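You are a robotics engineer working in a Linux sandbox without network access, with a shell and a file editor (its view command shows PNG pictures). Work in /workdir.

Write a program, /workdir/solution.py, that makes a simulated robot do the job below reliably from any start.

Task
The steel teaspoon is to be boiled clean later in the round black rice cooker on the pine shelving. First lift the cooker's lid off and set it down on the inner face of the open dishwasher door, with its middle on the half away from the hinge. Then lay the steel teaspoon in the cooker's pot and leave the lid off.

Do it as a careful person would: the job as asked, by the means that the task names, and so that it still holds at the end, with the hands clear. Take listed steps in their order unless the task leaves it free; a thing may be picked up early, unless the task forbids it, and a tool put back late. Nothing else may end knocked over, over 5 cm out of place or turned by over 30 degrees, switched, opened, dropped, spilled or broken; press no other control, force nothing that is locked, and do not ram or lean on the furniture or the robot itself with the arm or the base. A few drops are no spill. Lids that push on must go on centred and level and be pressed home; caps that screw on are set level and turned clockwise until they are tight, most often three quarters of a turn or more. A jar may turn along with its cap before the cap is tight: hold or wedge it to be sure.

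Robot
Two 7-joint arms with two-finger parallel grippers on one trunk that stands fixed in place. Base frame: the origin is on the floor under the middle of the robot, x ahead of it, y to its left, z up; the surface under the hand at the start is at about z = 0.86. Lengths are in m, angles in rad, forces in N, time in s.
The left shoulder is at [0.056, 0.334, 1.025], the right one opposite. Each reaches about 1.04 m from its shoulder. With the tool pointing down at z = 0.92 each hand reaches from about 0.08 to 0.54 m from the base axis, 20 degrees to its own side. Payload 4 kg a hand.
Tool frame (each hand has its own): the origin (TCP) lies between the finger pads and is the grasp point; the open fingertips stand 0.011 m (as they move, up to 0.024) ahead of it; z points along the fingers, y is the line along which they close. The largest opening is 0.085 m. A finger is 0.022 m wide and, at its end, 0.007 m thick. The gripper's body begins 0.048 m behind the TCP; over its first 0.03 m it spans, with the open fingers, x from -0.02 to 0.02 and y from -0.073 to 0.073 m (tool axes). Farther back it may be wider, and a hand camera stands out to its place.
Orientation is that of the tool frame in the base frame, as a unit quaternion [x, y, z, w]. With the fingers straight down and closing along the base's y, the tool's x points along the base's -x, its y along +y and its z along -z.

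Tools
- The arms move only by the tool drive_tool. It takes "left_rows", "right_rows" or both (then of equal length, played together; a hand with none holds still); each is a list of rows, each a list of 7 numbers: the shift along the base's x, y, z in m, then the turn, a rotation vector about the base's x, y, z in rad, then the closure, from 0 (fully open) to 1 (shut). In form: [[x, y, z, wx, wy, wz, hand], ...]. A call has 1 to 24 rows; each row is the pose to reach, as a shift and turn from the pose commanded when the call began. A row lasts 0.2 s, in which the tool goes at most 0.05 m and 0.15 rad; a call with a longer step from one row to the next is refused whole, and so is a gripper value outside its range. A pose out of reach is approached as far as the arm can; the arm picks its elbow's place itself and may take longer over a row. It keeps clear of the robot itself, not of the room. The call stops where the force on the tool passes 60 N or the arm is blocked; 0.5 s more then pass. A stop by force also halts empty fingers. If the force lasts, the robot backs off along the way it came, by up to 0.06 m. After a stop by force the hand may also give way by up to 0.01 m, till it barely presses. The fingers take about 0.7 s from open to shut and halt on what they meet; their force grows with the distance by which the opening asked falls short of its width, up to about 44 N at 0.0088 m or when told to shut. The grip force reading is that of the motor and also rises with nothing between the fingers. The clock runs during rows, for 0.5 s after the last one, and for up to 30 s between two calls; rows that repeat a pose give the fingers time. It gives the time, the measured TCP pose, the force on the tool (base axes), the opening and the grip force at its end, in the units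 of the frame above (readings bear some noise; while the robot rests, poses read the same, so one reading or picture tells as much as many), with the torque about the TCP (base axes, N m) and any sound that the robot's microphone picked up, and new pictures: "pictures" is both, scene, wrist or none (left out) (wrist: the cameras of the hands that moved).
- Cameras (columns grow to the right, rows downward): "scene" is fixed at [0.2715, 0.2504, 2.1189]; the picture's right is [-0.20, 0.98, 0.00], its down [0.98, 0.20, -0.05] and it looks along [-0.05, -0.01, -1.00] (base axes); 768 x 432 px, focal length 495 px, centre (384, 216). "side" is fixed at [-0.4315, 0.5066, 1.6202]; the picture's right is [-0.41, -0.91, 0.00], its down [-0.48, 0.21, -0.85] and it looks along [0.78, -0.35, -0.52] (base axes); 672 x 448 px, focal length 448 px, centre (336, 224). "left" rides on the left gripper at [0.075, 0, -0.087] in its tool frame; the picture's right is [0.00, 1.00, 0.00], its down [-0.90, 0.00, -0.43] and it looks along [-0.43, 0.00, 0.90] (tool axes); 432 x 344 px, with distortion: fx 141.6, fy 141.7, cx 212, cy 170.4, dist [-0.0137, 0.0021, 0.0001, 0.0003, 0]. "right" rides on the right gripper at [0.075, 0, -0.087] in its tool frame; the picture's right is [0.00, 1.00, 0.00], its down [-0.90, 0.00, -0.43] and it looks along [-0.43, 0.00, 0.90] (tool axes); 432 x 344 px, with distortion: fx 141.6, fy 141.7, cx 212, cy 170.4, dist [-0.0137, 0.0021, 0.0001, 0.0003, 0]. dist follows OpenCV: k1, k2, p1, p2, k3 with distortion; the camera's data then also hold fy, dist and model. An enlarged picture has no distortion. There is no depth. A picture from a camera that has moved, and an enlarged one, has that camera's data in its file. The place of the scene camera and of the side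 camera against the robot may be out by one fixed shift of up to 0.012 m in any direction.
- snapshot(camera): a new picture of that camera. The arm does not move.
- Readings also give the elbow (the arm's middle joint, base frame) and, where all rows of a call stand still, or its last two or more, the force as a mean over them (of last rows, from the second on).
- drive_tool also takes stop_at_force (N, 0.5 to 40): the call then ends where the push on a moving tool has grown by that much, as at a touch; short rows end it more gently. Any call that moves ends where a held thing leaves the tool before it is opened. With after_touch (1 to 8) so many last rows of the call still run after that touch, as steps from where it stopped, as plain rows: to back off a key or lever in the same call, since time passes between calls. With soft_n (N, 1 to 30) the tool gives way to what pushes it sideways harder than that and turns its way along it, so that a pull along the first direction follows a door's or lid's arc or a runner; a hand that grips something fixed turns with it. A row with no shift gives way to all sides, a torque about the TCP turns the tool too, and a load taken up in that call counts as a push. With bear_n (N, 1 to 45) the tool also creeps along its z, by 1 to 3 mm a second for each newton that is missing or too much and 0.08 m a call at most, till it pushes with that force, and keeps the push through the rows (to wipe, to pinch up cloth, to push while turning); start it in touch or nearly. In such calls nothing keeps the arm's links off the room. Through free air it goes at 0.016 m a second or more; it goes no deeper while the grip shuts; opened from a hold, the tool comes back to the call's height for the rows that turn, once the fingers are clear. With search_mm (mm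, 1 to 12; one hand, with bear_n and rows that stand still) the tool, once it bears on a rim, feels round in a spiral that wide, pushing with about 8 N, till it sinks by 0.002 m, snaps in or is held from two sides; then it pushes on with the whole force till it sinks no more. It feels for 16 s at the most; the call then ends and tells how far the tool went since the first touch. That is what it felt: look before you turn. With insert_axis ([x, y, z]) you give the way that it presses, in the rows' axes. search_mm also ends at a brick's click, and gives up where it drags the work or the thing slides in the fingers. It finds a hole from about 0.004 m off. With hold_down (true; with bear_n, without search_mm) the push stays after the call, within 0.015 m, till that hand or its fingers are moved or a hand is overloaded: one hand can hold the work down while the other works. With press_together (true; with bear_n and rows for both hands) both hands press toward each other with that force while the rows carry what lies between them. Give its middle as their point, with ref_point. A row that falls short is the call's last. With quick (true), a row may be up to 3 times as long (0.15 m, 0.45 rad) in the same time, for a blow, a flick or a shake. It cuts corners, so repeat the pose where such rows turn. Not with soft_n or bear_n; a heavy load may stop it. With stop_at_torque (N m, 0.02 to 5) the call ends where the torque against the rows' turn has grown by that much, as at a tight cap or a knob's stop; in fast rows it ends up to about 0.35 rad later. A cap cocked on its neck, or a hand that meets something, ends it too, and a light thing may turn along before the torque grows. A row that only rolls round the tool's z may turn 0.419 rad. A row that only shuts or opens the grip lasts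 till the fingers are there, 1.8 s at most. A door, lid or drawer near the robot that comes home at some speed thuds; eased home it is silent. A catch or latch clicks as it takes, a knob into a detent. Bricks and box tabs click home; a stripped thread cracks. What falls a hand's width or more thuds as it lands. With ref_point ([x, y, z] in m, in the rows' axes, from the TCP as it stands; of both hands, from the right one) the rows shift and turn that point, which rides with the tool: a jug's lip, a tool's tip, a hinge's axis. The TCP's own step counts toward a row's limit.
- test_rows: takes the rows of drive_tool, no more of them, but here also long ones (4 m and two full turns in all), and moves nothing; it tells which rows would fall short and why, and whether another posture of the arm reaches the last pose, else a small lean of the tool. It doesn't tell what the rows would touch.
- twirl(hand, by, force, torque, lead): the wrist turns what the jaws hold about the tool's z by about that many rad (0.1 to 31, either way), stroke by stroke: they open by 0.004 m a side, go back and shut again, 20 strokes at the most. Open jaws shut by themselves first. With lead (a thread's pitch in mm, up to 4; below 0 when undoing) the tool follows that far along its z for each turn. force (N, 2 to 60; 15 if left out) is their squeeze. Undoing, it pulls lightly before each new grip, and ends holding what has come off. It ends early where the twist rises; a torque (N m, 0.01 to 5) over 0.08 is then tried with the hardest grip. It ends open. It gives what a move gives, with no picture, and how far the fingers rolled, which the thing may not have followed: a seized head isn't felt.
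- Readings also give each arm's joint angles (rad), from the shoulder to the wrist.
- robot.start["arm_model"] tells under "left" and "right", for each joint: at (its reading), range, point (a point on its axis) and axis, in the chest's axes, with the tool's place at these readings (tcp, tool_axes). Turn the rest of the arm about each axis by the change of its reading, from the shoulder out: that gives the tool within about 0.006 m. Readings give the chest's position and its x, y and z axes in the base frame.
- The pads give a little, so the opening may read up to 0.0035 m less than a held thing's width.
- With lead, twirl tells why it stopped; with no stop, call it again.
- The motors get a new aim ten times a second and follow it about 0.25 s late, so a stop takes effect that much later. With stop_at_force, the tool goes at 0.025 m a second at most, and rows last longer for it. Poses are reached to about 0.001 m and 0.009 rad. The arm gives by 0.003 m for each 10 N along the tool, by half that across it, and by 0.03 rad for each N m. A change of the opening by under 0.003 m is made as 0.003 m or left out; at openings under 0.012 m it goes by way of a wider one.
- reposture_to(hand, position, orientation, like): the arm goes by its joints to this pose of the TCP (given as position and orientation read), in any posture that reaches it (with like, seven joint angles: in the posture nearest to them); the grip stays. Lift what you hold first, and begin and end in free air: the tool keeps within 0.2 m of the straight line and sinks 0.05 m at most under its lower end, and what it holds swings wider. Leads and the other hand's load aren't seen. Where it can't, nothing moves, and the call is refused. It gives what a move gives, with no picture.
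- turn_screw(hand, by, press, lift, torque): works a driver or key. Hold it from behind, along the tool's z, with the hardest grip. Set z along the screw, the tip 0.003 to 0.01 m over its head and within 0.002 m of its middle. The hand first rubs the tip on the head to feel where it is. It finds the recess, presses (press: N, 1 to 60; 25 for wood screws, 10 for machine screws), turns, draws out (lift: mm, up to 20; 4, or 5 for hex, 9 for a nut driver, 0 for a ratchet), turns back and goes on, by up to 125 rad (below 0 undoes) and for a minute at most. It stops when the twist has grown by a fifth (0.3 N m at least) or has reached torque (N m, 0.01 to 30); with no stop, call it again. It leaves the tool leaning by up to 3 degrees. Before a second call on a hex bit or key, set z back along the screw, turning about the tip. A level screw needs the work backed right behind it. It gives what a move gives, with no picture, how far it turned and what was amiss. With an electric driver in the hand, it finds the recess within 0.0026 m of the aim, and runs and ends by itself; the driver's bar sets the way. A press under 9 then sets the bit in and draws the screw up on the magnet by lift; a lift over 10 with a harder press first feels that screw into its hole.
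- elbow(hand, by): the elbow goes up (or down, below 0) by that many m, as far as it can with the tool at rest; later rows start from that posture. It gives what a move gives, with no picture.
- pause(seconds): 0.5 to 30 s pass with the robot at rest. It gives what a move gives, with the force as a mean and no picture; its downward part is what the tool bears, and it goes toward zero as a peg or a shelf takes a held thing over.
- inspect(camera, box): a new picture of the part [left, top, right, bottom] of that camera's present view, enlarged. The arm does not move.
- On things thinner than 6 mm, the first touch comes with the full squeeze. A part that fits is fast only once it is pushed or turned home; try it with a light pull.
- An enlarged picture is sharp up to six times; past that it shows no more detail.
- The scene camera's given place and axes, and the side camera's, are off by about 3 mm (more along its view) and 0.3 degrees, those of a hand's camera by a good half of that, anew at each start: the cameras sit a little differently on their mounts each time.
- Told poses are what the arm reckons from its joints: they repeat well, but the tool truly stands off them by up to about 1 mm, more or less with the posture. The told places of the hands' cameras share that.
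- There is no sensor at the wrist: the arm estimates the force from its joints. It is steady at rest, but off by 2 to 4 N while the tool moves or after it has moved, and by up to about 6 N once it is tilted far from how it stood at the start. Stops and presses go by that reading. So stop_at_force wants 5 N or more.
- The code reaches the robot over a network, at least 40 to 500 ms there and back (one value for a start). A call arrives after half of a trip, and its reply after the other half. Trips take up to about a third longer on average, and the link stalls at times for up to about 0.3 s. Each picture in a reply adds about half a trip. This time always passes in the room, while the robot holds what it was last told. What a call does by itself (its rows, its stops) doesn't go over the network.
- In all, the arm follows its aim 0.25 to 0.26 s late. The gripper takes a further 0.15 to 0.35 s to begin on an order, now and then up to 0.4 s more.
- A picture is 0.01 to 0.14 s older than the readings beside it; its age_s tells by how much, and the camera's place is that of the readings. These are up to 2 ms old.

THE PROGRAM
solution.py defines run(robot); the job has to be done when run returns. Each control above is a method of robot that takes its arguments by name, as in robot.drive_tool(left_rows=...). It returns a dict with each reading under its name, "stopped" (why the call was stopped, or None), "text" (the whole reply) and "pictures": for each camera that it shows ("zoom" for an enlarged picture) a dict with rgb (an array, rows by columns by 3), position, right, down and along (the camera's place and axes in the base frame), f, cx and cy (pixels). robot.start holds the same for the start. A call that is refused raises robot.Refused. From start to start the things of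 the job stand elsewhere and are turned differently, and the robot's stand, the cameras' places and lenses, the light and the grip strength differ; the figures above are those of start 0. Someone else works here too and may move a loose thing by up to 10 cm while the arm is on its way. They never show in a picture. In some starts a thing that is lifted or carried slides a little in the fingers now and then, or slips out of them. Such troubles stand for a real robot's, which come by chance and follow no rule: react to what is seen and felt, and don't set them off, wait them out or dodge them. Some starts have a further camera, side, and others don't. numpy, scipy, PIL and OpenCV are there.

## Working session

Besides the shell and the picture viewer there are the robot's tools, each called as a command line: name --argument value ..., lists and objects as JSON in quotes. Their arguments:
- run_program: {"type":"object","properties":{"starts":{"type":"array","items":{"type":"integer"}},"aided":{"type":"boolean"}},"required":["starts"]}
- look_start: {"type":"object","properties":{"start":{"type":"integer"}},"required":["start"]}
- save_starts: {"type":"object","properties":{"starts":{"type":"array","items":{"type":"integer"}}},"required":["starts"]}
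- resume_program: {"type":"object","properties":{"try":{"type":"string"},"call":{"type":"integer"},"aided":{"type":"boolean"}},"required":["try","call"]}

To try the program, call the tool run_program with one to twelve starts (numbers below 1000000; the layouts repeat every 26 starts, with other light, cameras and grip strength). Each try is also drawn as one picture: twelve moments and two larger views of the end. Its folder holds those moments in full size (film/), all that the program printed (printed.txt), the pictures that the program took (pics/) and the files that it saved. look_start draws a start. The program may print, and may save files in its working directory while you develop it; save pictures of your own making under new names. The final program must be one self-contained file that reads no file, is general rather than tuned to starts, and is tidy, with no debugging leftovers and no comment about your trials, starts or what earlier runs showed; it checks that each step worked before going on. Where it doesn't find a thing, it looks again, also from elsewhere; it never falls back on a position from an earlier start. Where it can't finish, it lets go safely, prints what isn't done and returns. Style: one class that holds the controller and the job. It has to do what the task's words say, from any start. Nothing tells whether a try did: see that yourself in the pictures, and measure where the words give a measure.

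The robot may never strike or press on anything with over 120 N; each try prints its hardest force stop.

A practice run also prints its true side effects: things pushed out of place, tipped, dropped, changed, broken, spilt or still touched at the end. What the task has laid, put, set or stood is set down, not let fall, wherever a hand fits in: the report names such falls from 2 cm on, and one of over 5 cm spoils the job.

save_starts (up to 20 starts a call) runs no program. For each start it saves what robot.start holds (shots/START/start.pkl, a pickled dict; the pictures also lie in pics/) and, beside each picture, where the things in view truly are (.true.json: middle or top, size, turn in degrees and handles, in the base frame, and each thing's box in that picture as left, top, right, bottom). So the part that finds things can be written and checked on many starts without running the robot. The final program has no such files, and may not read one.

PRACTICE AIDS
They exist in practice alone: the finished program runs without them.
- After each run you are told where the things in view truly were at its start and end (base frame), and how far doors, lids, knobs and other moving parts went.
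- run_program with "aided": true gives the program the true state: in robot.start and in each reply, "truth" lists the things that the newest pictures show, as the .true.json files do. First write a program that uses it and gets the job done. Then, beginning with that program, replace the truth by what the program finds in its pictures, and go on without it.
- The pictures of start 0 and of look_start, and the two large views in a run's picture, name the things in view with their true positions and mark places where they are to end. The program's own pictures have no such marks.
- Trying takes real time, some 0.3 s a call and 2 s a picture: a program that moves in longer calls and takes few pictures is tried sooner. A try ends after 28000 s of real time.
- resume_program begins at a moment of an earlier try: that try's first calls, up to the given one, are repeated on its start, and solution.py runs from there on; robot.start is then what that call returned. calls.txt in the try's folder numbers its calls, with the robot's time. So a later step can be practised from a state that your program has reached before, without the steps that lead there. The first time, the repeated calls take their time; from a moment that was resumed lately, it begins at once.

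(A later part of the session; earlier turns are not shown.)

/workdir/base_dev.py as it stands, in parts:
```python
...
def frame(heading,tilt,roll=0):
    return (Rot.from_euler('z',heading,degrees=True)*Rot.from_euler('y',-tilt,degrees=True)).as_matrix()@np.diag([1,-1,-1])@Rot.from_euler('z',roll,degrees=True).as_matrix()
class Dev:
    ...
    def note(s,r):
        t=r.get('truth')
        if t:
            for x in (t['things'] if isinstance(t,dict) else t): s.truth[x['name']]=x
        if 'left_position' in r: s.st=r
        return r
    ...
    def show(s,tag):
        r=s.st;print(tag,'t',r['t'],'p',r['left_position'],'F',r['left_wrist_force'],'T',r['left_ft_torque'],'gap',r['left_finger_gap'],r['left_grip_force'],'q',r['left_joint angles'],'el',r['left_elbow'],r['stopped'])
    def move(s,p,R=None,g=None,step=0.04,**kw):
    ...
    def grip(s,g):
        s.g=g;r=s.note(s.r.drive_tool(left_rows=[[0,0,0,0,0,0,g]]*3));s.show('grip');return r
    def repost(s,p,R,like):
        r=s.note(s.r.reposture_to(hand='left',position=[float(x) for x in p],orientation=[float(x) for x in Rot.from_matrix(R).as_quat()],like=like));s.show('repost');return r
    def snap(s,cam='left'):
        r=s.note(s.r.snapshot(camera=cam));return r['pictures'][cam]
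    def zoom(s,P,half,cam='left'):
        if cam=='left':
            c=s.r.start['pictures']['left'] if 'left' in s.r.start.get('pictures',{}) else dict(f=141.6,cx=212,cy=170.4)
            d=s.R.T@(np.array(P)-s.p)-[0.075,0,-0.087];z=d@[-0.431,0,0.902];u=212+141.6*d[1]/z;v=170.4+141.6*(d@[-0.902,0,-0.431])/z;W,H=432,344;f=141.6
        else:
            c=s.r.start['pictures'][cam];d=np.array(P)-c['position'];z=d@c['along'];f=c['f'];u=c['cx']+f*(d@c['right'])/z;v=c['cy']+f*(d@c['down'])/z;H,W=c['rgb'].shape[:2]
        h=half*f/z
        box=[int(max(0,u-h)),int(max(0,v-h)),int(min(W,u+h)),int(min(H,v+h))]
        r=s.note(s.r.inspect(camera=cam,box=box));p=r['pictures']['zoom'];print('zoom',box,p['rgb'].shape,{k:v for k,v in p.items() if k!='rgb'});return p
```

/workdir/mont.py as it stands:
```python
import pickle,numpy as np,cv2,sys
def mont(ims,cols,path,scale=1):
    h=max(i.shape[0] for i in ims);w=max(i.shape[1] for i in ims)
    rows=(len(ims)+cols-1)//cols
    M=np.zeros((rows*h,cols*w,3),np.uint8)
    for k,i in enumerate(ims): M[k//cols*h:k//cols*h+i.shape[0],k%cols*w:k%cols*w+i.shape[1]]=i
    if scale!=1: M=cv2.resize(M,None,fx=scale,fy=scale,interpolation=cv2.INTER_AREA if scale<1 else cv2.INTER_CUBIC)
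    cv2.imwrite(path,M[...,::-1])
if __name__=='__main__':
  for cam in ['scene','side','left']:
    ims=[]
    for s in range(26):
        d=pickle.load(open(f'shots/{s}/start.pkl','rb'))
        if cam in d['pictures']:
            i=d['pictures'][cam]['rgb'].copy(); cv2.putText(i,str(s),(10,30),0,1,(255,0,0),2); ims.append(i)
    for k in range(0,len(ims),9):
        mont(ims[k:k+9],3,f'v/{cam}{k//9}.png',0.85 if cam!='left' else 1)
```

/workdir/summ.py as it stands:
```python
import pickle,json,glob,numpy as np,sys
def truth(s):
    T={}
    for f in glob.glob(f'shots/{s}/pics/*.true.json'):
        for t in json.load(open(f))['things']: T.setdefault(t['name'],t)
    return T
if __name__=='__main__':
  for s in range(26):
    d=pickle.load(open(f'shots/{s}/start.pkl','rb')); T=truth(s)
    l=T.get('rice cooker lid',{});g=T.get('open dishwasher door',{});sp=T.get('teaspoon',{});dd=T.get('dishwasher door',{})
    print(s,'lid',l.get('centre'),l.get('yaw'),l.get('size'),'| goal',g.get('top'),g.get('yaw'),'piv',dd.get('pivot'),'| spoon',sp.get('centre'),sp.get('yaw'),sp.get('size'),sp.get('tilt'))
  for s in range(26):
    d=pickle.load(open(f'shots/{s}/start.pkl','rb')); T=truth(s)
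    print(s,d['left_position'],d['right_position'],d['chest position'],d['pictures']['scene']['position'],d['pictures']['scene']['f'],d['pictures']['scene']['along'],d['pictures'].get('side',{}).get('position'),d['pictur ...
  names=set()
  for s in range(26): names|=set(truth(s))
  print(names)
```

run_program --starts '[0]' --aided true

```text
start 0: the program ran to its end; ended at 25 s after 20 calls; force stops 0; side effects: none; picture: runs/003_start0/film.png
truly, at the start (base frame, m): rice cooker lid middle [0.576, 0.324, 1.01], turned 41.0 degrees; open dishwasher door top [0.205, -0.049, 1.008], turned 0.0 degrees; teaspoon middle [0.301, 0.64, 1.085], turned -76.0 degrees; towel roll middle [0.566, -0.27, 1.051]; vinegar mister button middle [0.653, -0.38, 0.981], slid to -0.0 (shut 0.0, open 0.004); vinegar mister cap middle [0.653, -0.38, 0.978], turned -70.0 degrees; wooden scrubbing brush middle [0.49, -0.52, 0.907], turned 0.0 degrees; dishwasher door middle [0.281, -0.05, 0.987], turned to 89.0 degrees (shut 0.0, open 89.0); sump cover middle [0.535, -0.077, 0.987], turned 0.0 degrees; sugar jar middle [0.517, 0.312, 1.511], turned -90.0 degrees; rice jar middle [0.506, 0.442, 1.509], turned -90.0 degrees; water mister button middle [0.684, -0.429, 0.981], slid to -0.0 (shut 0.0, open 0.004); water mister cap middle [0.684, -0.429, 0.978], turned -70.0 degrees; potted plant middle [0.024, 0.609, 1.185], turned 0.0 degrees; vinegar mister middle [0.653, -0.38, 0.915], turned -70.0 degrees; sugar jar clip middle [0.452, 0.312, 1.585], turned to -0.0 degrees (shut 0.0, open 80.0)
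truly, at the end (base frame, m): rice cooker lid middle [0.576, 0.324, 1.01], turned 41.0 degrees; open dishwasher door top [0.205, -0.049, 1.008], turned 0.0 degrees; teaspoon middle [0.301, 0.64, 1.085], turned -76.0 degrees; towel roll middle [0.566, -0.27, 1.051]; potted plant middle [0.024, 0.609, 1.185], turned 0.0 degrees; vinegar mister button middle [0.653, -0.38, 0.981], slid to -0.0 (shut 0.0, open 0.004); vinegar mister cap middle [0.653, -0.38, 0.978], turned -70.0 degrees; wooden scrubbing brush middle [0.49, -0.52, 0.907], turned 0.0 degrees; dishwasher door middle [0.281, -0.05, 0.987], turned to 89.0 degrees (shut 0.0, open 89.0); sump cover middle [0.535, -0.077, 0.987], turned 0.0 degrees; water mister button middle [0.684, -0.429, 0.981], slid to -0.0 (shut 0.0, open 0.004); water mister cap middle [0.684, -0.429, 0.978], turned -70.0 degrees; vinegar mister middle [0.653, -0.38, 0.915], turned -70.0 degrees; water tank middle [0.527, -0.049, 0.905], slid to 0.0 (shut 0.0, open 0.2); water mister middle [0.684, -0.429, 0.915], turned -70.0 degrees; soap mister middle [0.7, -0.372, 0.915], turned -70.0 degrees
truly, parts that move: vinegar mister button slides from 0 (shut) to 4 (open) mm: -0 at the start, -0 to -0 on the way, -0 at the end; dishwasher door turns from 0 (shut) to 89 (open) degrees: 89 at the start, 89 to 89 on the way, 89 at the end; water mister button slides from 0 (shut) to 4 (open) mm: -0 at the start, -0 to -0 on the way, -0 at the end; sugar jar clip turns from 0 (shut) to 80 (open) degrees: -0 at the start, -0 to -0 on the way, -0 at the end; tub light button slides from 0 (shut) to 2 (open) mm: -0 at the start, -0 to -0 on the way, -0 at the end; turmeric jar lid turns from 0 (shut) to 150 (open) degrees: -0 at the start, -0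 to -0 on the way, -0 at the end; water tank slides from 0 (shut) to 200 (open) mm: 0 at the start, 0 to 0 on the way, 0 at the end
0.9421,  0.0037, -0.3355]), 'along': array([ 0.3355,  0.0059, -0.9421]), 'f': 283.7, 'cx': 208.8, 'cy': 295.5, 'age_s': 0.115}
move t 14.8 p [0.5059, 0.3235, 1.1033] F [0.3, 2.0, -0.3] T [-0.18, 0.16, -0.27] gap 0.0851 0.0 q [0.01, -0.12, -0.005, 2.025, 0.014, 0.538, -0.026] el [0.0088, 0.3359, 1.4419] None
zoom [125, 69, 297, 242] (343, 432, 3) {'position': array([0.5068, 0.3229, 1.2185]), 'right': array([-0.0007, -1.    ,  0.0023]), 'down': array([-0.9672,  0.    , -0.254 ]), 'along': array([ 0.254 , -0.0024, -0.9672]), 'f': 278.3, 'cx': 218.0, 'cy': 201.2, 'age_s': 0.106}
zoom [182, 127, 240, 184] (343, 432, 3) {'position': array([0.5069, 0.3229, 1.2185]), 'right': array([-0.0007, -1.    ,  0.0023]), 'down': array([-0.9672,  0.    , -0.254 ]), 'along': array([ 0.254 , -0.0024, -0.9672]), 'f': 851.1, 'cx': 222.2, 'cy': 261.1, 'age_s': 0.11}
move t 18.1 p [0.4505, 0.3277, 1.0361] F [-1.9, 2.8, -0.6] T [-0.09, -0.12, -0.37] gap 0.0851 0.1 q [-0.005, -0.206, -0.005, 2.531, 0.026, -0.11, -0.028] el [-0.026, 0.3349, 1.437] None
zoom [115, 5, 314, 203] (343, 432, 3) {'position': array([0.4257, 0.3275, 1.1482]), 'right': array([-0.0005, -1.    ,  0.0017]), 'down': array([-0.8855, -0.0004, -0.4645]), 'along': array([ 0.4645, -0.0017, -0.8855]), 'f': 241.4, 'cx': 211.8, 'cy': 287.1, 'age_s': 0.121}
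move t 20.7 p [0.2989, 0.3306, 1.1998] F [0.3, 1.7, -1.2] T [-0.08, 0.15, -0.09] gap 0.0851 0.0 q [0.086, -0.555, 0.028, 1.855, 0.047, 1.311, -0.058] el [-0.1599, 0.354, 1.3832] None
move t 23.0 p [0.251, 0.6001, 1.2197] F [-0.8, -0.7, -0.4] T [0.2, -0.07, 0.02] gap 0.0851 0.1 q [-0.138, -0.187, 0.665, 1.461, 0.11, 1.574, 0.033] el [-0.015, 0.3259, 1.439] None
zoom [155, 73, 277, 196] (343, 432, 3) {'position': array([0.2866, 0.6346, 1.323 ]), 'right': array([ 0.7101, -0.7041, -0.0007]), 'down': array([-0.6915, -0.6974,  0.1882]), 'along': array([-0.133 , -0.1331, -0.9821]), 'f': 392.5, 'cx': 204.8, 'cy': 271.8, 'age_s': 0.094}
zoom [0, 54, 224, 327] (448, 672, 3) {'position': array([-0.4315,  0.5066,  1.6202]), 'right': array([-0.4065, -0.9136,  0.    ]), 'down': array([-0.4754,  0.2115, -0.854 ]), 'along': array([ 0.7802, -0.3472, -0.5203]), 'f': 734.4, 'cx': 551.4, 'cy': 279.0, 'age_s': 0.116}
zoom [184, 180, 304, 300] (448, 672, 3) {'position': array([-0.4315,  0.5066,  1.6202]), 'right': array([-0.4065, -0.9136,  0.    ]), 'down': array([-0.4754,  0.2115, -0.854 ]), 'along': array([ 0.7802, -0.3472, -0.5203]), 'f': 1670.7, 'cx': 679.5, 'cy': 164.3, 'age_s': 0.11}
```

```bash
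cd /workdir; ls runs runs/003_start0 runs/003_start0/pics; head -c 3000 runs/003_start0/printed.txt | cut -c1-330 | grep -v '^right\|^chest\|^left'; head -5 runs/003_start0/calls.txt | cut -c1-200; python3 -c "
from geo import *
import glob
fs=sorted(glob.glob('runs/003_start0/pics/*.png'))
ims=[]
for f in fs:
    i=cv2.imread(f)[...,::-1].copy()
    if i.shape[0]<400 and '000' not in f.split('/')[-1]:
        i=(255*(i/255)**0.6).astype(np.uint8)
        cv2.putText(i,f.split('/')[-1],(5,20),0,0.6,(255,0,0),2);ims.append(i)
mont(ims,4,'v/a.png')
"
```

```text
runs:
003_start0

runs/003_start0:
calls.txt
film
film.png
pics
printed.txt
solution.py

runs/003_start0/pics:
000_left.json
000_left.png
000_right.json
000_right.png
000_scene.json
000_scene.png
000_side.json
000_side.png
003_left.json
003_left.png
004_zoom.json
004_zoom.png
005_zoom.json
005_zoom.png
006_zoom.json
006_zoom.png
008_left.json
008_left.png
009_zoom.json
009_zoom.png
012_left.json
012_left.png
013_zoom.json
013_zoom.png
014_zoom.json
014_zoom.png
016_zoom.json
016_zoom.png
020_left.json
020_left.png
021_zoom.json
021_zoom.png
022_zoom.json
022_zoom.png
023_zoom.json
023_zoom.png
/workdir/runs/003_start0 ['.link', 'solution.py', 'printed.txt', 'pics']
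repost t 8.7 p [0.2798, 0.3298, 1.2402] F [-2.1, 0.7, 0.0] T [0.18, -0.18, -0.13] gap 0.0851 0.1 q [0.012, -0.557, 0.009, 1.712, 0.005, 1.464, -0.007] el [-0.162, 0.338, 1.3822] None
t: 8.7
zoom [151, 4, 276, 129] (343, 432, 3) {'position': array([0.3016, 0.3299, 1.3531]), 'right': array([ 0.0046, -1.    ,  0.0043]), 'down': array([-0.997 , -0.0049, -0.0767]), 'along': array([ 0.0767, -0.004 , -0.9971]), 'f': 380.5, 'cx': 212.0, 'cy': 454.3, 'age_s': 0.102}
0.98 times; it has an f, cx and cy of its own dict_keys(['stopped', 'text', '0.98 times; it has an f, cx and cy of its own', 'truth', 'pictures']) {'position': array([0.3017, 0.3299, 1.353 ]), 'right': array([ 0.0046, -1.    ,  0.0043]), 'down': array([-0.997 , -0.0049, -0.0765]), 'along': array([ 0.0765, -0.004 , -0.9971]), 'f'
zoom [145, 30, 393, 278] (448, 672, 3) {'position': array([-0.4315,  0.5066,  1.6202]), 'right': array([-0.4065, -0.9136,  0.    ]), 'down': array([-0.4754,  0.2115, -0.854 ]), 'along': array([ 0.7802, -0.3472, -0.5203]), 'f': 808.4, 'cx': 457.0, 'cy': 350.5, 'age_s': 0.108}
move t 11.9 p [0.4, 0.3305, 1.1194] F [-2.2, 0.8, -1.9] T [0.18, -0.15, -0.13] gap 0.0851 0.0 q [0.009, -0.459, 0.007, 2.232, 0.014, 0.585, -0.005] el [-0.1258, 0.3369, 1.4019] None
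zoom [131, 25, 300, 194] (343, 432, 3) {'position': array([0.3909, 0.3287, 1.2346]), 'right': array([-0.0015, -1.    , -0.0067]), 'down': array([-0.9421,  0.0037, -0.3355]), 'along': array([ 0.3355,  0.0059, -0.9421]), 'f': 283.7, 'cx': 208.8, 'cy': 295.5, 'age_s': 0.115}
move t 14.8 p [0.5059, 0.3235, 1.1033] F [0.3, 2.0, -0.3] T [-0.18, 0.16, -0.27] gap 0.0851 0.0 q [0.01, -0.12, -0.005, 2.025, 0.014, 0.538, -0.026] el [0.0088, 0.3359, 1.4419] None
zoom [125, 69, 297, 242] (343, 432, 3) {'position': array([0.5068, 0.3229, 1.2185]), 'right': array([-0.0007, -1.    ,  0.0023]), 'down': array([-0.9672,  0.    , -0.254 ]), 'along': array([ 0.254 , -0.0024, -0.9672]), 'f': 278.3, 'cx': 218.0, 'cy': 201.2, 'age_s': 0.106}
zoom [182, 127, 240, 184] (343, 432, 3) {'position': array([0.5069, 0.3229, 1.2185]), 'right': array([-0.0007, -1.    ,  0.0023]), 'down': array([-0.9672,
1 8.7 s reposture_to
2 8.9 s snapshot
3 9.3 s inspect
4 9.7 s inspect
5 10.0 s inspect
```

View /workdir/v/a.png

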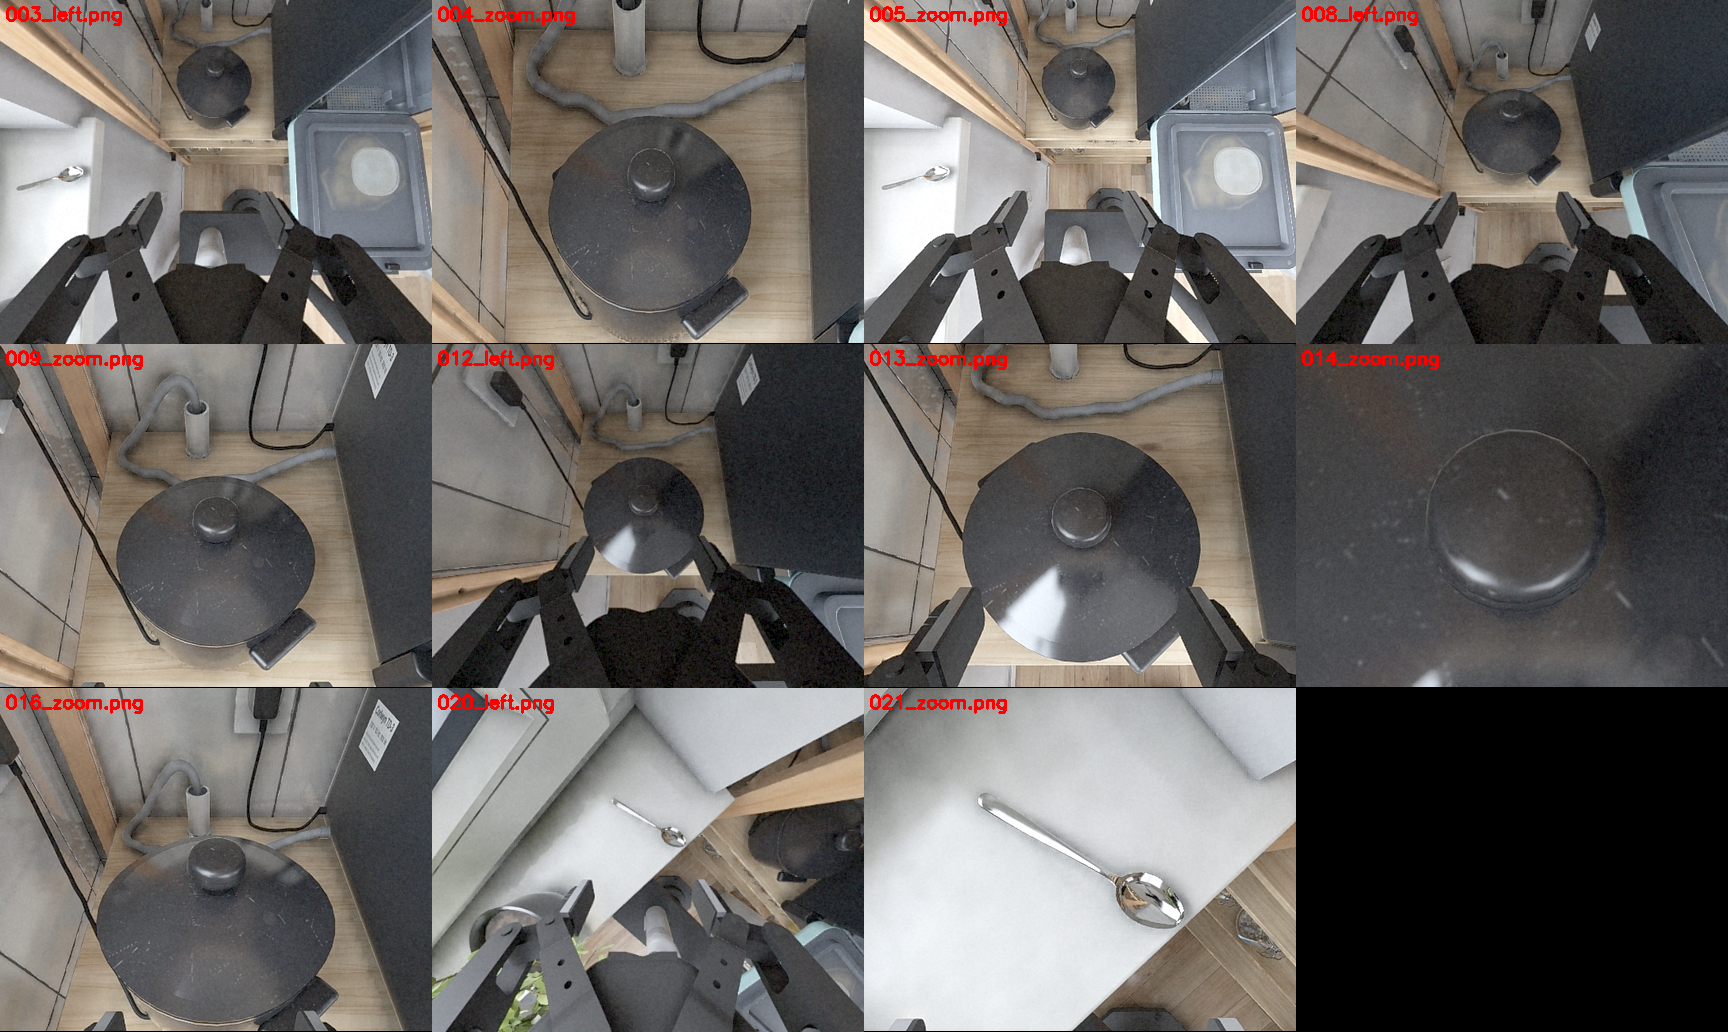

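```bash
cd /workdir; python3 -c "
from geo import *
ims=[]
for f in ['006','022','023']:
    i=cv2.imread(f'runs/003_start0/pics/{f}_zoom.png')[...,::-1].copy()
    i=(255*(i/255)**0.6).astype(np.uint8);ims.append(i)
mont(ims,3,'v/a.png',0.9)
"
```

```text
(no output)
```

View /workdir/v/a.png

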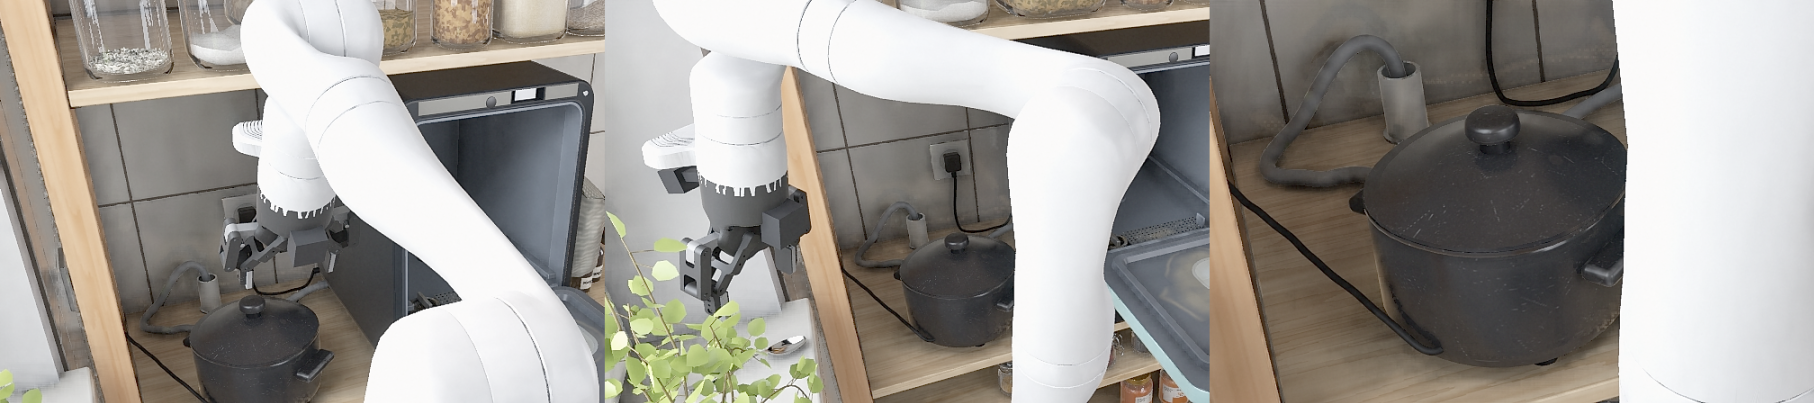

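```bash
cd /workdir; sed -i "s/;print('zoom',box,p\['rgb'\].shape,{k:v for k,v in p.items() if k!='rgb'})//" base_dev.py; cat base_dev.py > solution.py; cat >> solution.py <<'E'
def run(robot):
    d=Dev(robot)
    L=np.array(d.truth['rice cooker lid']['handles'][0]);G=np.array(d.truth['open dishwasher door']['top'])
    d.repost([0.28,0.33,1.24],frame(0,30),[0,-0.4,0,1.7,0,1.3,0])
    R=frame(0,42)
    d.move([0.40,0.33,1.12],R,g=0.25)
    d.move(L+[-0.035,0,0.035],R)
    d.move(L+[-0.002,0,0.001],R,stop_at_force=7)
    d.zoom(L,0.06);d.zoom(L,0.07,'side')
    d.grip(1.0);d.zoom(L,0.07,'side')
    d.move(d.p+[0,0,0.04],R,step=0.01);d.snap()
    d.note(robot.pause(seconds=0.5));d.show('pause')
    d.move([0.34,0.30,1.11],R,step=0.03)
    d.move([0.30,0.10,1.11],frame(-42,42),step=0.03)
    R=frame(-65,42)
    d.move(G+[0.02,0,0.10],R,step=0.03);d.snap();print(d.truth['rice cooker lid'])
    d.move(G+[0.02,0,0.04],R,step=0.004,stop_at_force=6);d.snap();print(d.truth['rice cooker lid'])
    d.zoom(d.p,0.16,'side')
    d.grip(0.2)
    d.move(d.p-R[:,2]*0.08+[0,0,0.04],R);d.snap();print(d.truth['rice cooker lid'])
    d.move([0.33,0.3,1.16],frame(0,42))
    d.move(L+[-0.13,0,0.06],frame(0,42));d.zoom(L+[0,0,-0.06],0.12)
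    d.move(L+[-0.01,0,0.04],frame(0,42));d.zoom(L+[0,0,-0.06],0.12)
    d.move(L+[-0.05,-0.07,0.04],frame(0,42));d.zoom(L+[0,0,-0.06],0.12)
    d.move(L+[0,0,-0.02],frame(0,20),g=1.0)
    d.move(L+[0,0,-0.05],frame(0,0),g=1.0)
    d.move(L+[0,0,-0.15],frame(0,0),stop_at_force=6,step=0.005);d.zoom(d.p+[0,0,0.08],0.12,'side');d.snap()
E
```

```text
(no output)
```

run_program --starts '[0]' --aided true

```text
start 0: the program ran to its end; ended at 52 s after 33 calls; force stops 0; side effects: cooker is still touched; picture: runs/004_start0/film.png
truly, at the start (base frame, m): rice cooker lid middle [0.576, 0.324, 1.01], turned 41.0 degrees; open dishwasher door top [0.205, -0.049, 1.008], turned 0.0 degrees; teaspoon middle [0.301, 0.64, 1.085], turned -76.0 degrees; towel roll middle [0.566, -0.27, 1.051]; vinegar mister button middle [0.653, -0.38, 0.981], slid to -0.0 (shut 0.0, open 0.004); vinegar mister cap middle [0.653, -0.38, 0.978], turned -70.0 degrees; wooden scrubbing brush middle [0.49, -0.52, 0.907], turned 0.0 degrees; dishwasher door middle [0.281, -0.05, 0.987], turned to 89.0 degrees (shut 0.0, open 89.0); sump cover middle [0.535, -0.077, 0.987], turned 0.0 degrees; sugar jar middle [0.517, 0.312, 1.511], turned -90.0 degrees; rice jar middle [0.506, 0.442, 1.509], turned -90.0 degrees; water mister button middle [0.684, -0.429, 0.981], slid to -0.0 (shut 0.0, open 0.004); water mister cap middle [0.684, -0.429, 0.978], turned -70.0 degrees; potted plant middle [0.024, 0.609, 1.185], turned 0.0 degrees; vinegar mister middle [0.653, -0.38, 0.915], turned -70.0 degrees; sugar jar clip middle [0.452, 0.312, 1.585], turned to -0.0 degrees (shut 0.0, open 80.0)
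truly, at the end (base frame, m): rice cooker lid middle [0.226, -0.052, 1.041], turned -22.0 degrees; open dishwasher door top [0.205, -0.049, 1.008], turned 0.0 degrees; teaspoon middle [0.301, 0.64, 1.085], turned -76.0 degrees; cooker top [0.576, 0.324, 0.915], turned 41.0 degrees; rice cooker middle [0.576, 0.324, 0.922], turned 41.0 degrees; turmeric jar lid middle [0.501, 0.263, 0.809], turned to -0.0 degrees (shut 0.0, open 150.0); rice cooker cord middle [0.644, 0.484, 0.934]; turmeric jar middle [0.497, 0.261, 0.766], turned -60.0 degrees; towel roll middle [0.566, -0.27, 1.051]; drain hose middle [0.854, 0.347, 0.889]; chickpea jar lid middle [0.505, 0.31, 0.663], turned to -0.0 degrees (shut 0.0, open 150.0); dishwasher filter middle [0.535, 0.041, 0.98], turned 0.0 degrees; beans jar lid middle [0.51, 0.44, 0.678], turned to -0.0 degrees (shut 0.0, open 150.0); vinegar mister button middle [0.653, -0.38, 0.981], slid to -0.0 (shut 0.0, open 0.004); vinegar mister cap middle [0.653, -0.38, 0.978], turned -70.0 degrees; wooden scrubbing brush middle [0.49, -0.52, 0.907], turned 0.0 degrees
truly, parts that move: vinegar mister button slides from 0 (shut) to 4 (open) mm: -0 at the start, -0 to -0 on the way, -0 at the end; dishwasher door turns from 0 (shut) to 89 (open) degrees: 89 at the start, 89 to 89 on the way, 89 at the end; water mister button slides from 0 (shut) to 4 (open) mm: -0 at the start, -0 to -0 on the way, -0 at the end; sugar jar clip turns from 0 (shut) to 80 (open) degrees: -0 at the start, -0 to -0 on the way, -0 at the end; turmeric jar lid turns from 0 (shut) to 150 (open) degrees: -0 at the start, -0 to -0 on the way, -0 at the end; water tank slides from 0 (shut) to 200 (open) mm: 0 at the start, 0 to 0 on the way, 0 at the end; chilli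 jar clip turns from 0 (shut) to 80 (open) degrees: -0 at the start, -0 to -0 on the way, -0 at the end; rice cooker heat dial turns from 210 (shut) to 0 (open) degrees: 210 at the start, 210 to 210 on the way, 210 at the end
1.108]]}
move t 31.7 p [0.2254, -0.049, 1.0672] F [-0.3, 2.7, -0.5] T [0.06, 0.31, -0.03] gap 0.0427 43.2 q [0.735, -0.182, -0.354, 2.208, -0.23, 0.379, 0.204] el [0.0061, 0.387, 1.4379] stopped in row 13 (left hand): the force on the tool changed by as much as was asked; the commanded pose now lies on the row's line, as far along as the tool got
{'name': 'rice cooker lid', 'centre': [0.227, -0.051, 1.043], 'size': [0.199, 0.196, 0.063], 'yaw': -23.0, 'tilt': 1, 'foot_top_z': [1.01, 1.076], 'handles': [[0.227, -0.051, 1.066]]}
grip t 34.4 p [0.2252, -0.0491, 1.0673] F [-0.6, 2.2, 2.0] T [0.12, 0.18, -0.26] gap 0.0689 0.2 q [0.735, -0.182, -0.356, 2.208, -0.229, 0.377, 0.202] el [0.0061, 0.387, 1.4379] None
move t 35.7 p [0.2023, -0.0002, 1.1668] F [-0.8, 1.2, 0.8] T [0.26, -0.06, -0.07] gap 0.0689 0.0 q [0.75, -0.412, -0.234, 2.016, -0.251, 0.803, 0.239] el [-0.0601, 0.4501, 1.41] None
{'name': 'rice cooker lid', 'centre': [0.226, -0.052, 1.041], 'size': [0.199, 0.196, 0.063], 'yaw': -22.0, 'tilt': 2, 'foot_top_z': [1.004, 1.077], 'handles': [[0.227, -0.052, 1.064]]}
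move t 38.8 p [0.3301, 0.3004, 1.1602] F [-1.4, 0.8, -1.4] T [0.15, -0.18, 0.03] gap 0.0689 0.0 q [0.086, -0.621, -0.08, 2.11, 0.077, 0.934, -0.183] el [-0.1839, 0.3562, 1.3671] None
move t 40.3 p [0.4461, 0.3235, 1.0921] F [-1.9, 2.0, -2.3] T [-0.15, -0.23, -0.14] gap 0.0689 0.1 q [0.084, -0.281, 0.035, 2.199, 0.098, 0.494, -0.115] el [-0.0559, 0.3449, 1.4289] None
move t 42.4 p [0.5665, 0.3239, 1.0732] F [-0.8, 1.2, -1.2] T [0.0, -0.17, 0.0] gap 0.0689 0.1 q [0.103, 0.042, 0.091, 2.0, 0.016, 0.365, -0.03] el [0.079, 0.334, 1.445] None
move t 44.1 p [0.5259, 0.2541, 1.0738] F [-2.4, -0.2, -1.8] T [0.13, -0.2, -0.02] gap 0.0689 0.2 q [0.248, -0.026, -0.035, 2.068, 0.475, 0.424, -0.653] el [0.0499, 0.3381, 1.4449] None
move t 46.6 p [0.5754, 0.3239, 1.0128] F [-0.7, 0.7, -0.5] T [0.06, -0.28, 0.04] gap 0.0 34.1 q [0.04, 0.291, 0.042, 1.686, -0.021, 0.817, 0.017] el [0.181, 0.331, 1.428] None
move t 48.0 p [0.5758, 0.3239, 0.9834] F [-0.8, -0.3, 0.1] T [0.18, -0.17, 0.02] gap 0.0 33.9 q [0.014, 0.541, 0.007, 1.33, -0.002, 1.276, -0.01] el [0.2769, 0.332, 1.3859] None
move t 51.0 p [0.5766, 0.3238, 0.9385] F [-0.9, -0.9, 1.3] T [0.25, 0.08, 0.14] gap 0.0 33.6 q [0.014, 0.579, 0.007, 1.412, -0.002, 1.154, -0.01] el [0.291, 0.332, 1.3771] stopped in row 12 (left hand): the force on the tool changed by as much as was asked; the commanded pose now lies on the row's line, as far along as the tool got
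```

```bash
cd /workdir; cat > showrun.py <<'E'
from geo import *
import glob,sys
run=glob.glob(f'runs/{sys.argv[1]}_*')[0]
fs=sorted(glob.glob(run+'/pics/*.png'))
sel=sys.argv[2:]
ims=[]
for f in fs:
    n=f.split('/')[-1]
    if (sel and n[:3] not in sel) or (not sel and n[:3]=='000'): continue
    i=cv2.imread(f)[...,::-1].copy()
    i=(255*(i/255)**0.65).astype(np.uint8)
    if i.shape[1]>432:
        i=cv2.resize(i,None,fx=344/i.shape[0],fy=344/i.shape[0],interpolation=cv2.INTER_AREA);c=i.shape[1]//2;i=i[:,c-216:c+216].copy()
    cv2.putText(i,n,(5,20),0,0.6,(255,0,0),2);ims.append(i)
mont(ims,min(4,len(ims)),'v/a.png')
E
python3 showrun.py 004; head -11 runs/004_start0/printed.txt | cut -c1-220
```

```text
repost t 8.7 p [0.2799, 0.33, 1.2402] F [-2.1, 1.1, -0.1] T [0.16, -0.15, -0.31] gap 0.0851 0.1 q [0.01, -0.555, 0.005, 1.71, 0.007, 1.466, -0.003] el [-0.161, 0.338, 1.3832] None
move t 10.4 p [0.3999, 0.3306, 1.1198] F [-2.2, 3.1, -0.7] T [-0.26, -0.16, -0.29] gap 0.0644 0.0 q [0.007, -0.433, 0.007, 2.185, 0.009, 0.658, -0.005] el [-0.1159, 0.3369, 1.407] None
move t 11.9 p [0.5421, 0.3232, 1.0679] F [-1.7, 0.8, -2.0] T [0.22, -0.15, -0.14] gap 0.0644 0.0 q [0.005, -0.007, -0.01, 2.072, 0.024, 0.337, -0.04] el [0.057, 0.335, 1.446] None
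move t 14.6 p [0.5733, 0.3243, 1.0336] F [-0.8, 0.8, -0.1] T [0.16, 0.08, -0.05] gap 0.0644 0.1 q [0.0, 0.115, -0.012, 2.059, 0.024, 0.237, -0.026] el [0.108, 0.3351, 1.4431] None
grip t 17.2 p [0.573, 0.3239, 1.034] F [-0.5, 0.7, -0.1] T [0.12, -0.1, -0.19] gap 0.0427 43.1 q [0.002, 0.113, -0.01, 2.059, 0.024, 0.237, -0.028] el [0.108, 0.3351, 1.4431] None
move t 19.4 p [0.573, 0.3246, 1.074] F [-1.8, 2.2, -6.0] T [0.08, -0.37, -0.36] gap 0.0427 42.7 q [0.009, 0.059, -0.007, 1.977, 0.031, 0.372, -0.042] el [0.0851, 0.3351, 1.4449] None
pause t 21.0 p [0.5729, 0.3246, 1.0737] F [-1.8, 2.1, -5.9] T [0.08, -0.37, -0.37] gap 0.0427 42.2 q [0.009, 0.059, -0.007, 1.977, 0.031, 0.372, -0.042] el [0.0851, 0.3351, 1.4449] None
move t 23.5 p [0.3397, 0.2996, 1.1102] F [-0.3, 1.0, -5.8] T [0.13, 0.1, -0.03] gap 0.0427 43.1 q [0.028, -0.599, -0.115, 2.267, 0.051, 0.744, -0.171] el [-0.1769, 0.342, 1.3721] None
move t 25.6 p [0.3003, 0.1001, 1.1093] F [-2.0, 2.5, -3.8] T [0.14, 0.17, 0.06] gap 0.0427 42.6 q [0.539, -0.452, -0.133, 2.224, -0.154, 0.639, 0.143] el [-0.096, 0.4301, 1.403] None
move t 27.9 p [0.225, -0.0493, 1.1087] F [-0.2, 2.1, -4.0] T [0.16, 0.26, -0.06] gap 0.0427 42.6 q [0.726, -0.232, -0.339, 2.098, -0.218, 0.536, 0.195] el [-0.0099, 0.3999, 1.4341] None
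{'name': 'rice cooker lid', 'centre': [0.227, -0.051, 1.084], 'size': [0.199, 0.196, 0.063], 'yaw': -23.0, 'tilt': 0, 'foot_top_z': [1.052, 1.117], 'handles': [[0.227, -0.051, 1.108]]}
```

View /workdir/v/a.png

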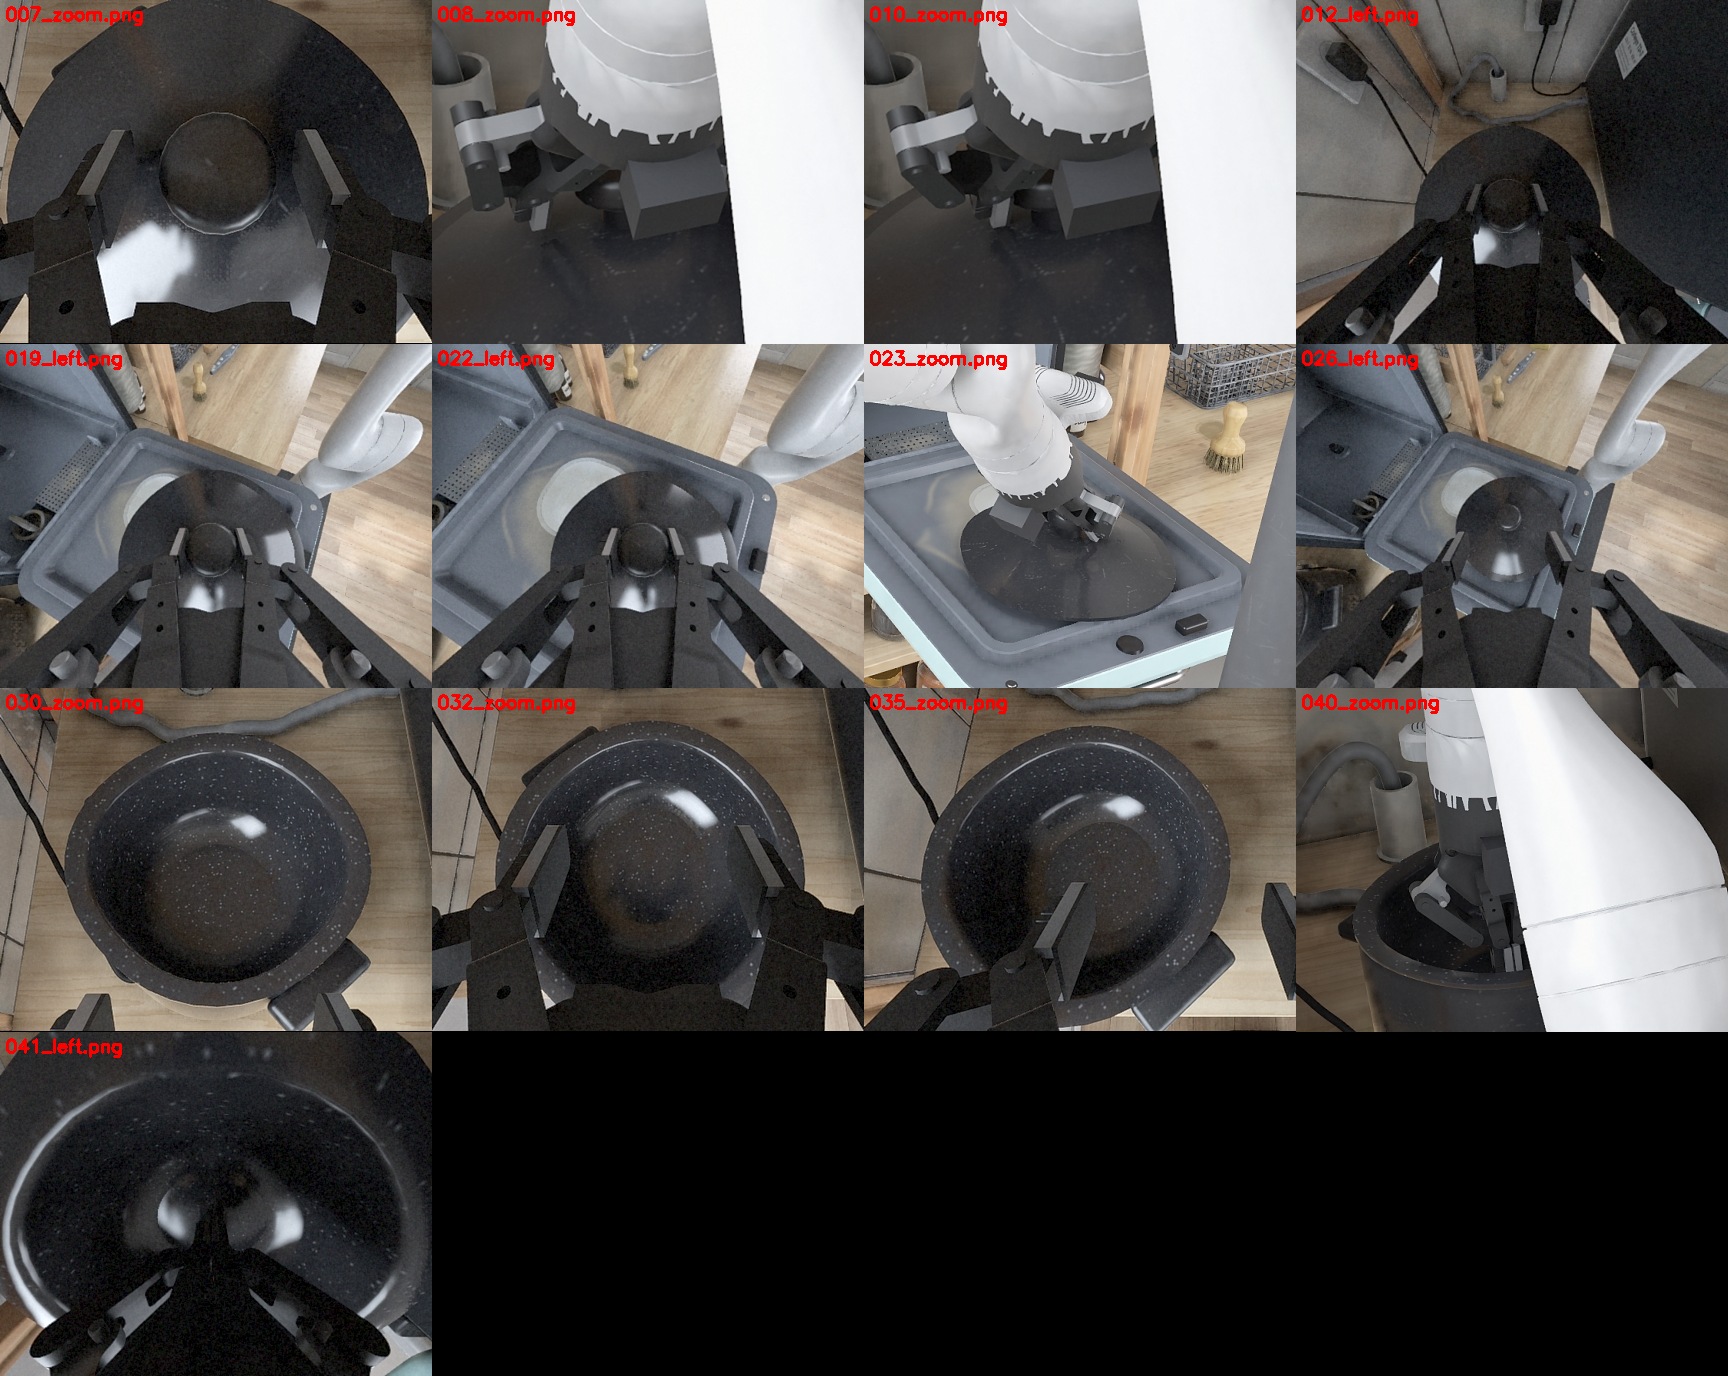

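```bash
cd /workdir; sed -n 18,26p runs/004_start0/calls.txt; cat base_dev.py > solution.py; cat >> solution.py <<'E'
def run(robot):
    d=Dev(robot)
    robot.start.setdefault('pictures',{})['side']=d.snap('side')
    S=np.array(d.truth['teaspoon']['centre']);H=np.array(d.truth['teaspoon']['handles'][0])
    h=d.truth['teaspoon']['yaw']+180;u=np.array([np.cos(np.radians(h)),np.sin(np.radians(h)),0])
    d.move([0.27,0.45,1.22],frame(30,15),g=0)
    R=frame(h,0)
    d.move(S+[0,0,0.11],R);d.zoom(S,0.09)
    d.move(S+[0,0,0.05],R);d.zoom(S,0.09)
    d.move(S+[0,0,0.03],R,g=0.6);d.zoom(S,0.09)
    d.move([S[0],S[1],1.078+0.0245],R,stop_at_force=6)
    d.grip(1.0);d.snap();print(d.truth['teaspoon'])
    d.move(d.p+[0,0,0.06],R,step=0.01);d.snap();print(d.truth['teaspoon'])
    P=np.array([0.25,0.45,1.22])
    d.move(P,frame(70,0))
    c=robot.start['pictures']['side']['position'];y=(c-P-[0,0,0.05]);y/=np.linalg.norm(y)
    x=np.cross(y,[0,0,-1]);x/=np.linalg.norm(x);R=np.array([x,y,np.cross(x,y)]).T
    d.move(P,R)
    out=[]
    out.append((d.zoom(d.p-R[:,2]*0.07,0.12,'side'),d.p,d.R))
    out.append((d.zoom(d.p,0.06,'side'),d.p,d.R))
    R=R@Rot.from_euler('z',-90,degrees=True).as_matrix()
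    d.move(P,R)
    out.append((d.zoom(d.p-R[:,2]*0.07,0.12,'side'),d.p,d.R))
    pickle.dump(out,open('grip.pkl','wb'))
    d.move([0.33,0.34,1.15],frame(0,35))
    d.move([0.56,0.324,1.06],frame(0,35));d.snap()
    d.move([0.576,0.324,1.0],frame(0,18));d.snap();print(d.truth['teaspoon'])
    d.move([0.576,0.324,0.93],frame(0,18),stop_at_force=5,step=0.003);d.snap();print(d.truth['teaspoon']);d.zoom(d.p+[0,0,0.05],0.1,'side')
    d.grip(0.7);d.snap();print(d.truth['teaspoon'])
    d.move([0.55,0.324,1.06],frame(0,38));d.grip(0);d.zoom([0.576,0.324,0.95],0.11);print(d.truth['teaspoon'],d.truth['cooker'],d.truth['rice cooker'])
E
```

```text
18 32.3 s inspect
19 34.4 s drive_tool
20 35.7 s drive_tool
21 36.0 s snapshot
22 38.8 s drive_tool
23 40.3 s drive_tool
24 40.6 s inspect
25 42.4 s drive_tool
26 42.6 s inspect
```

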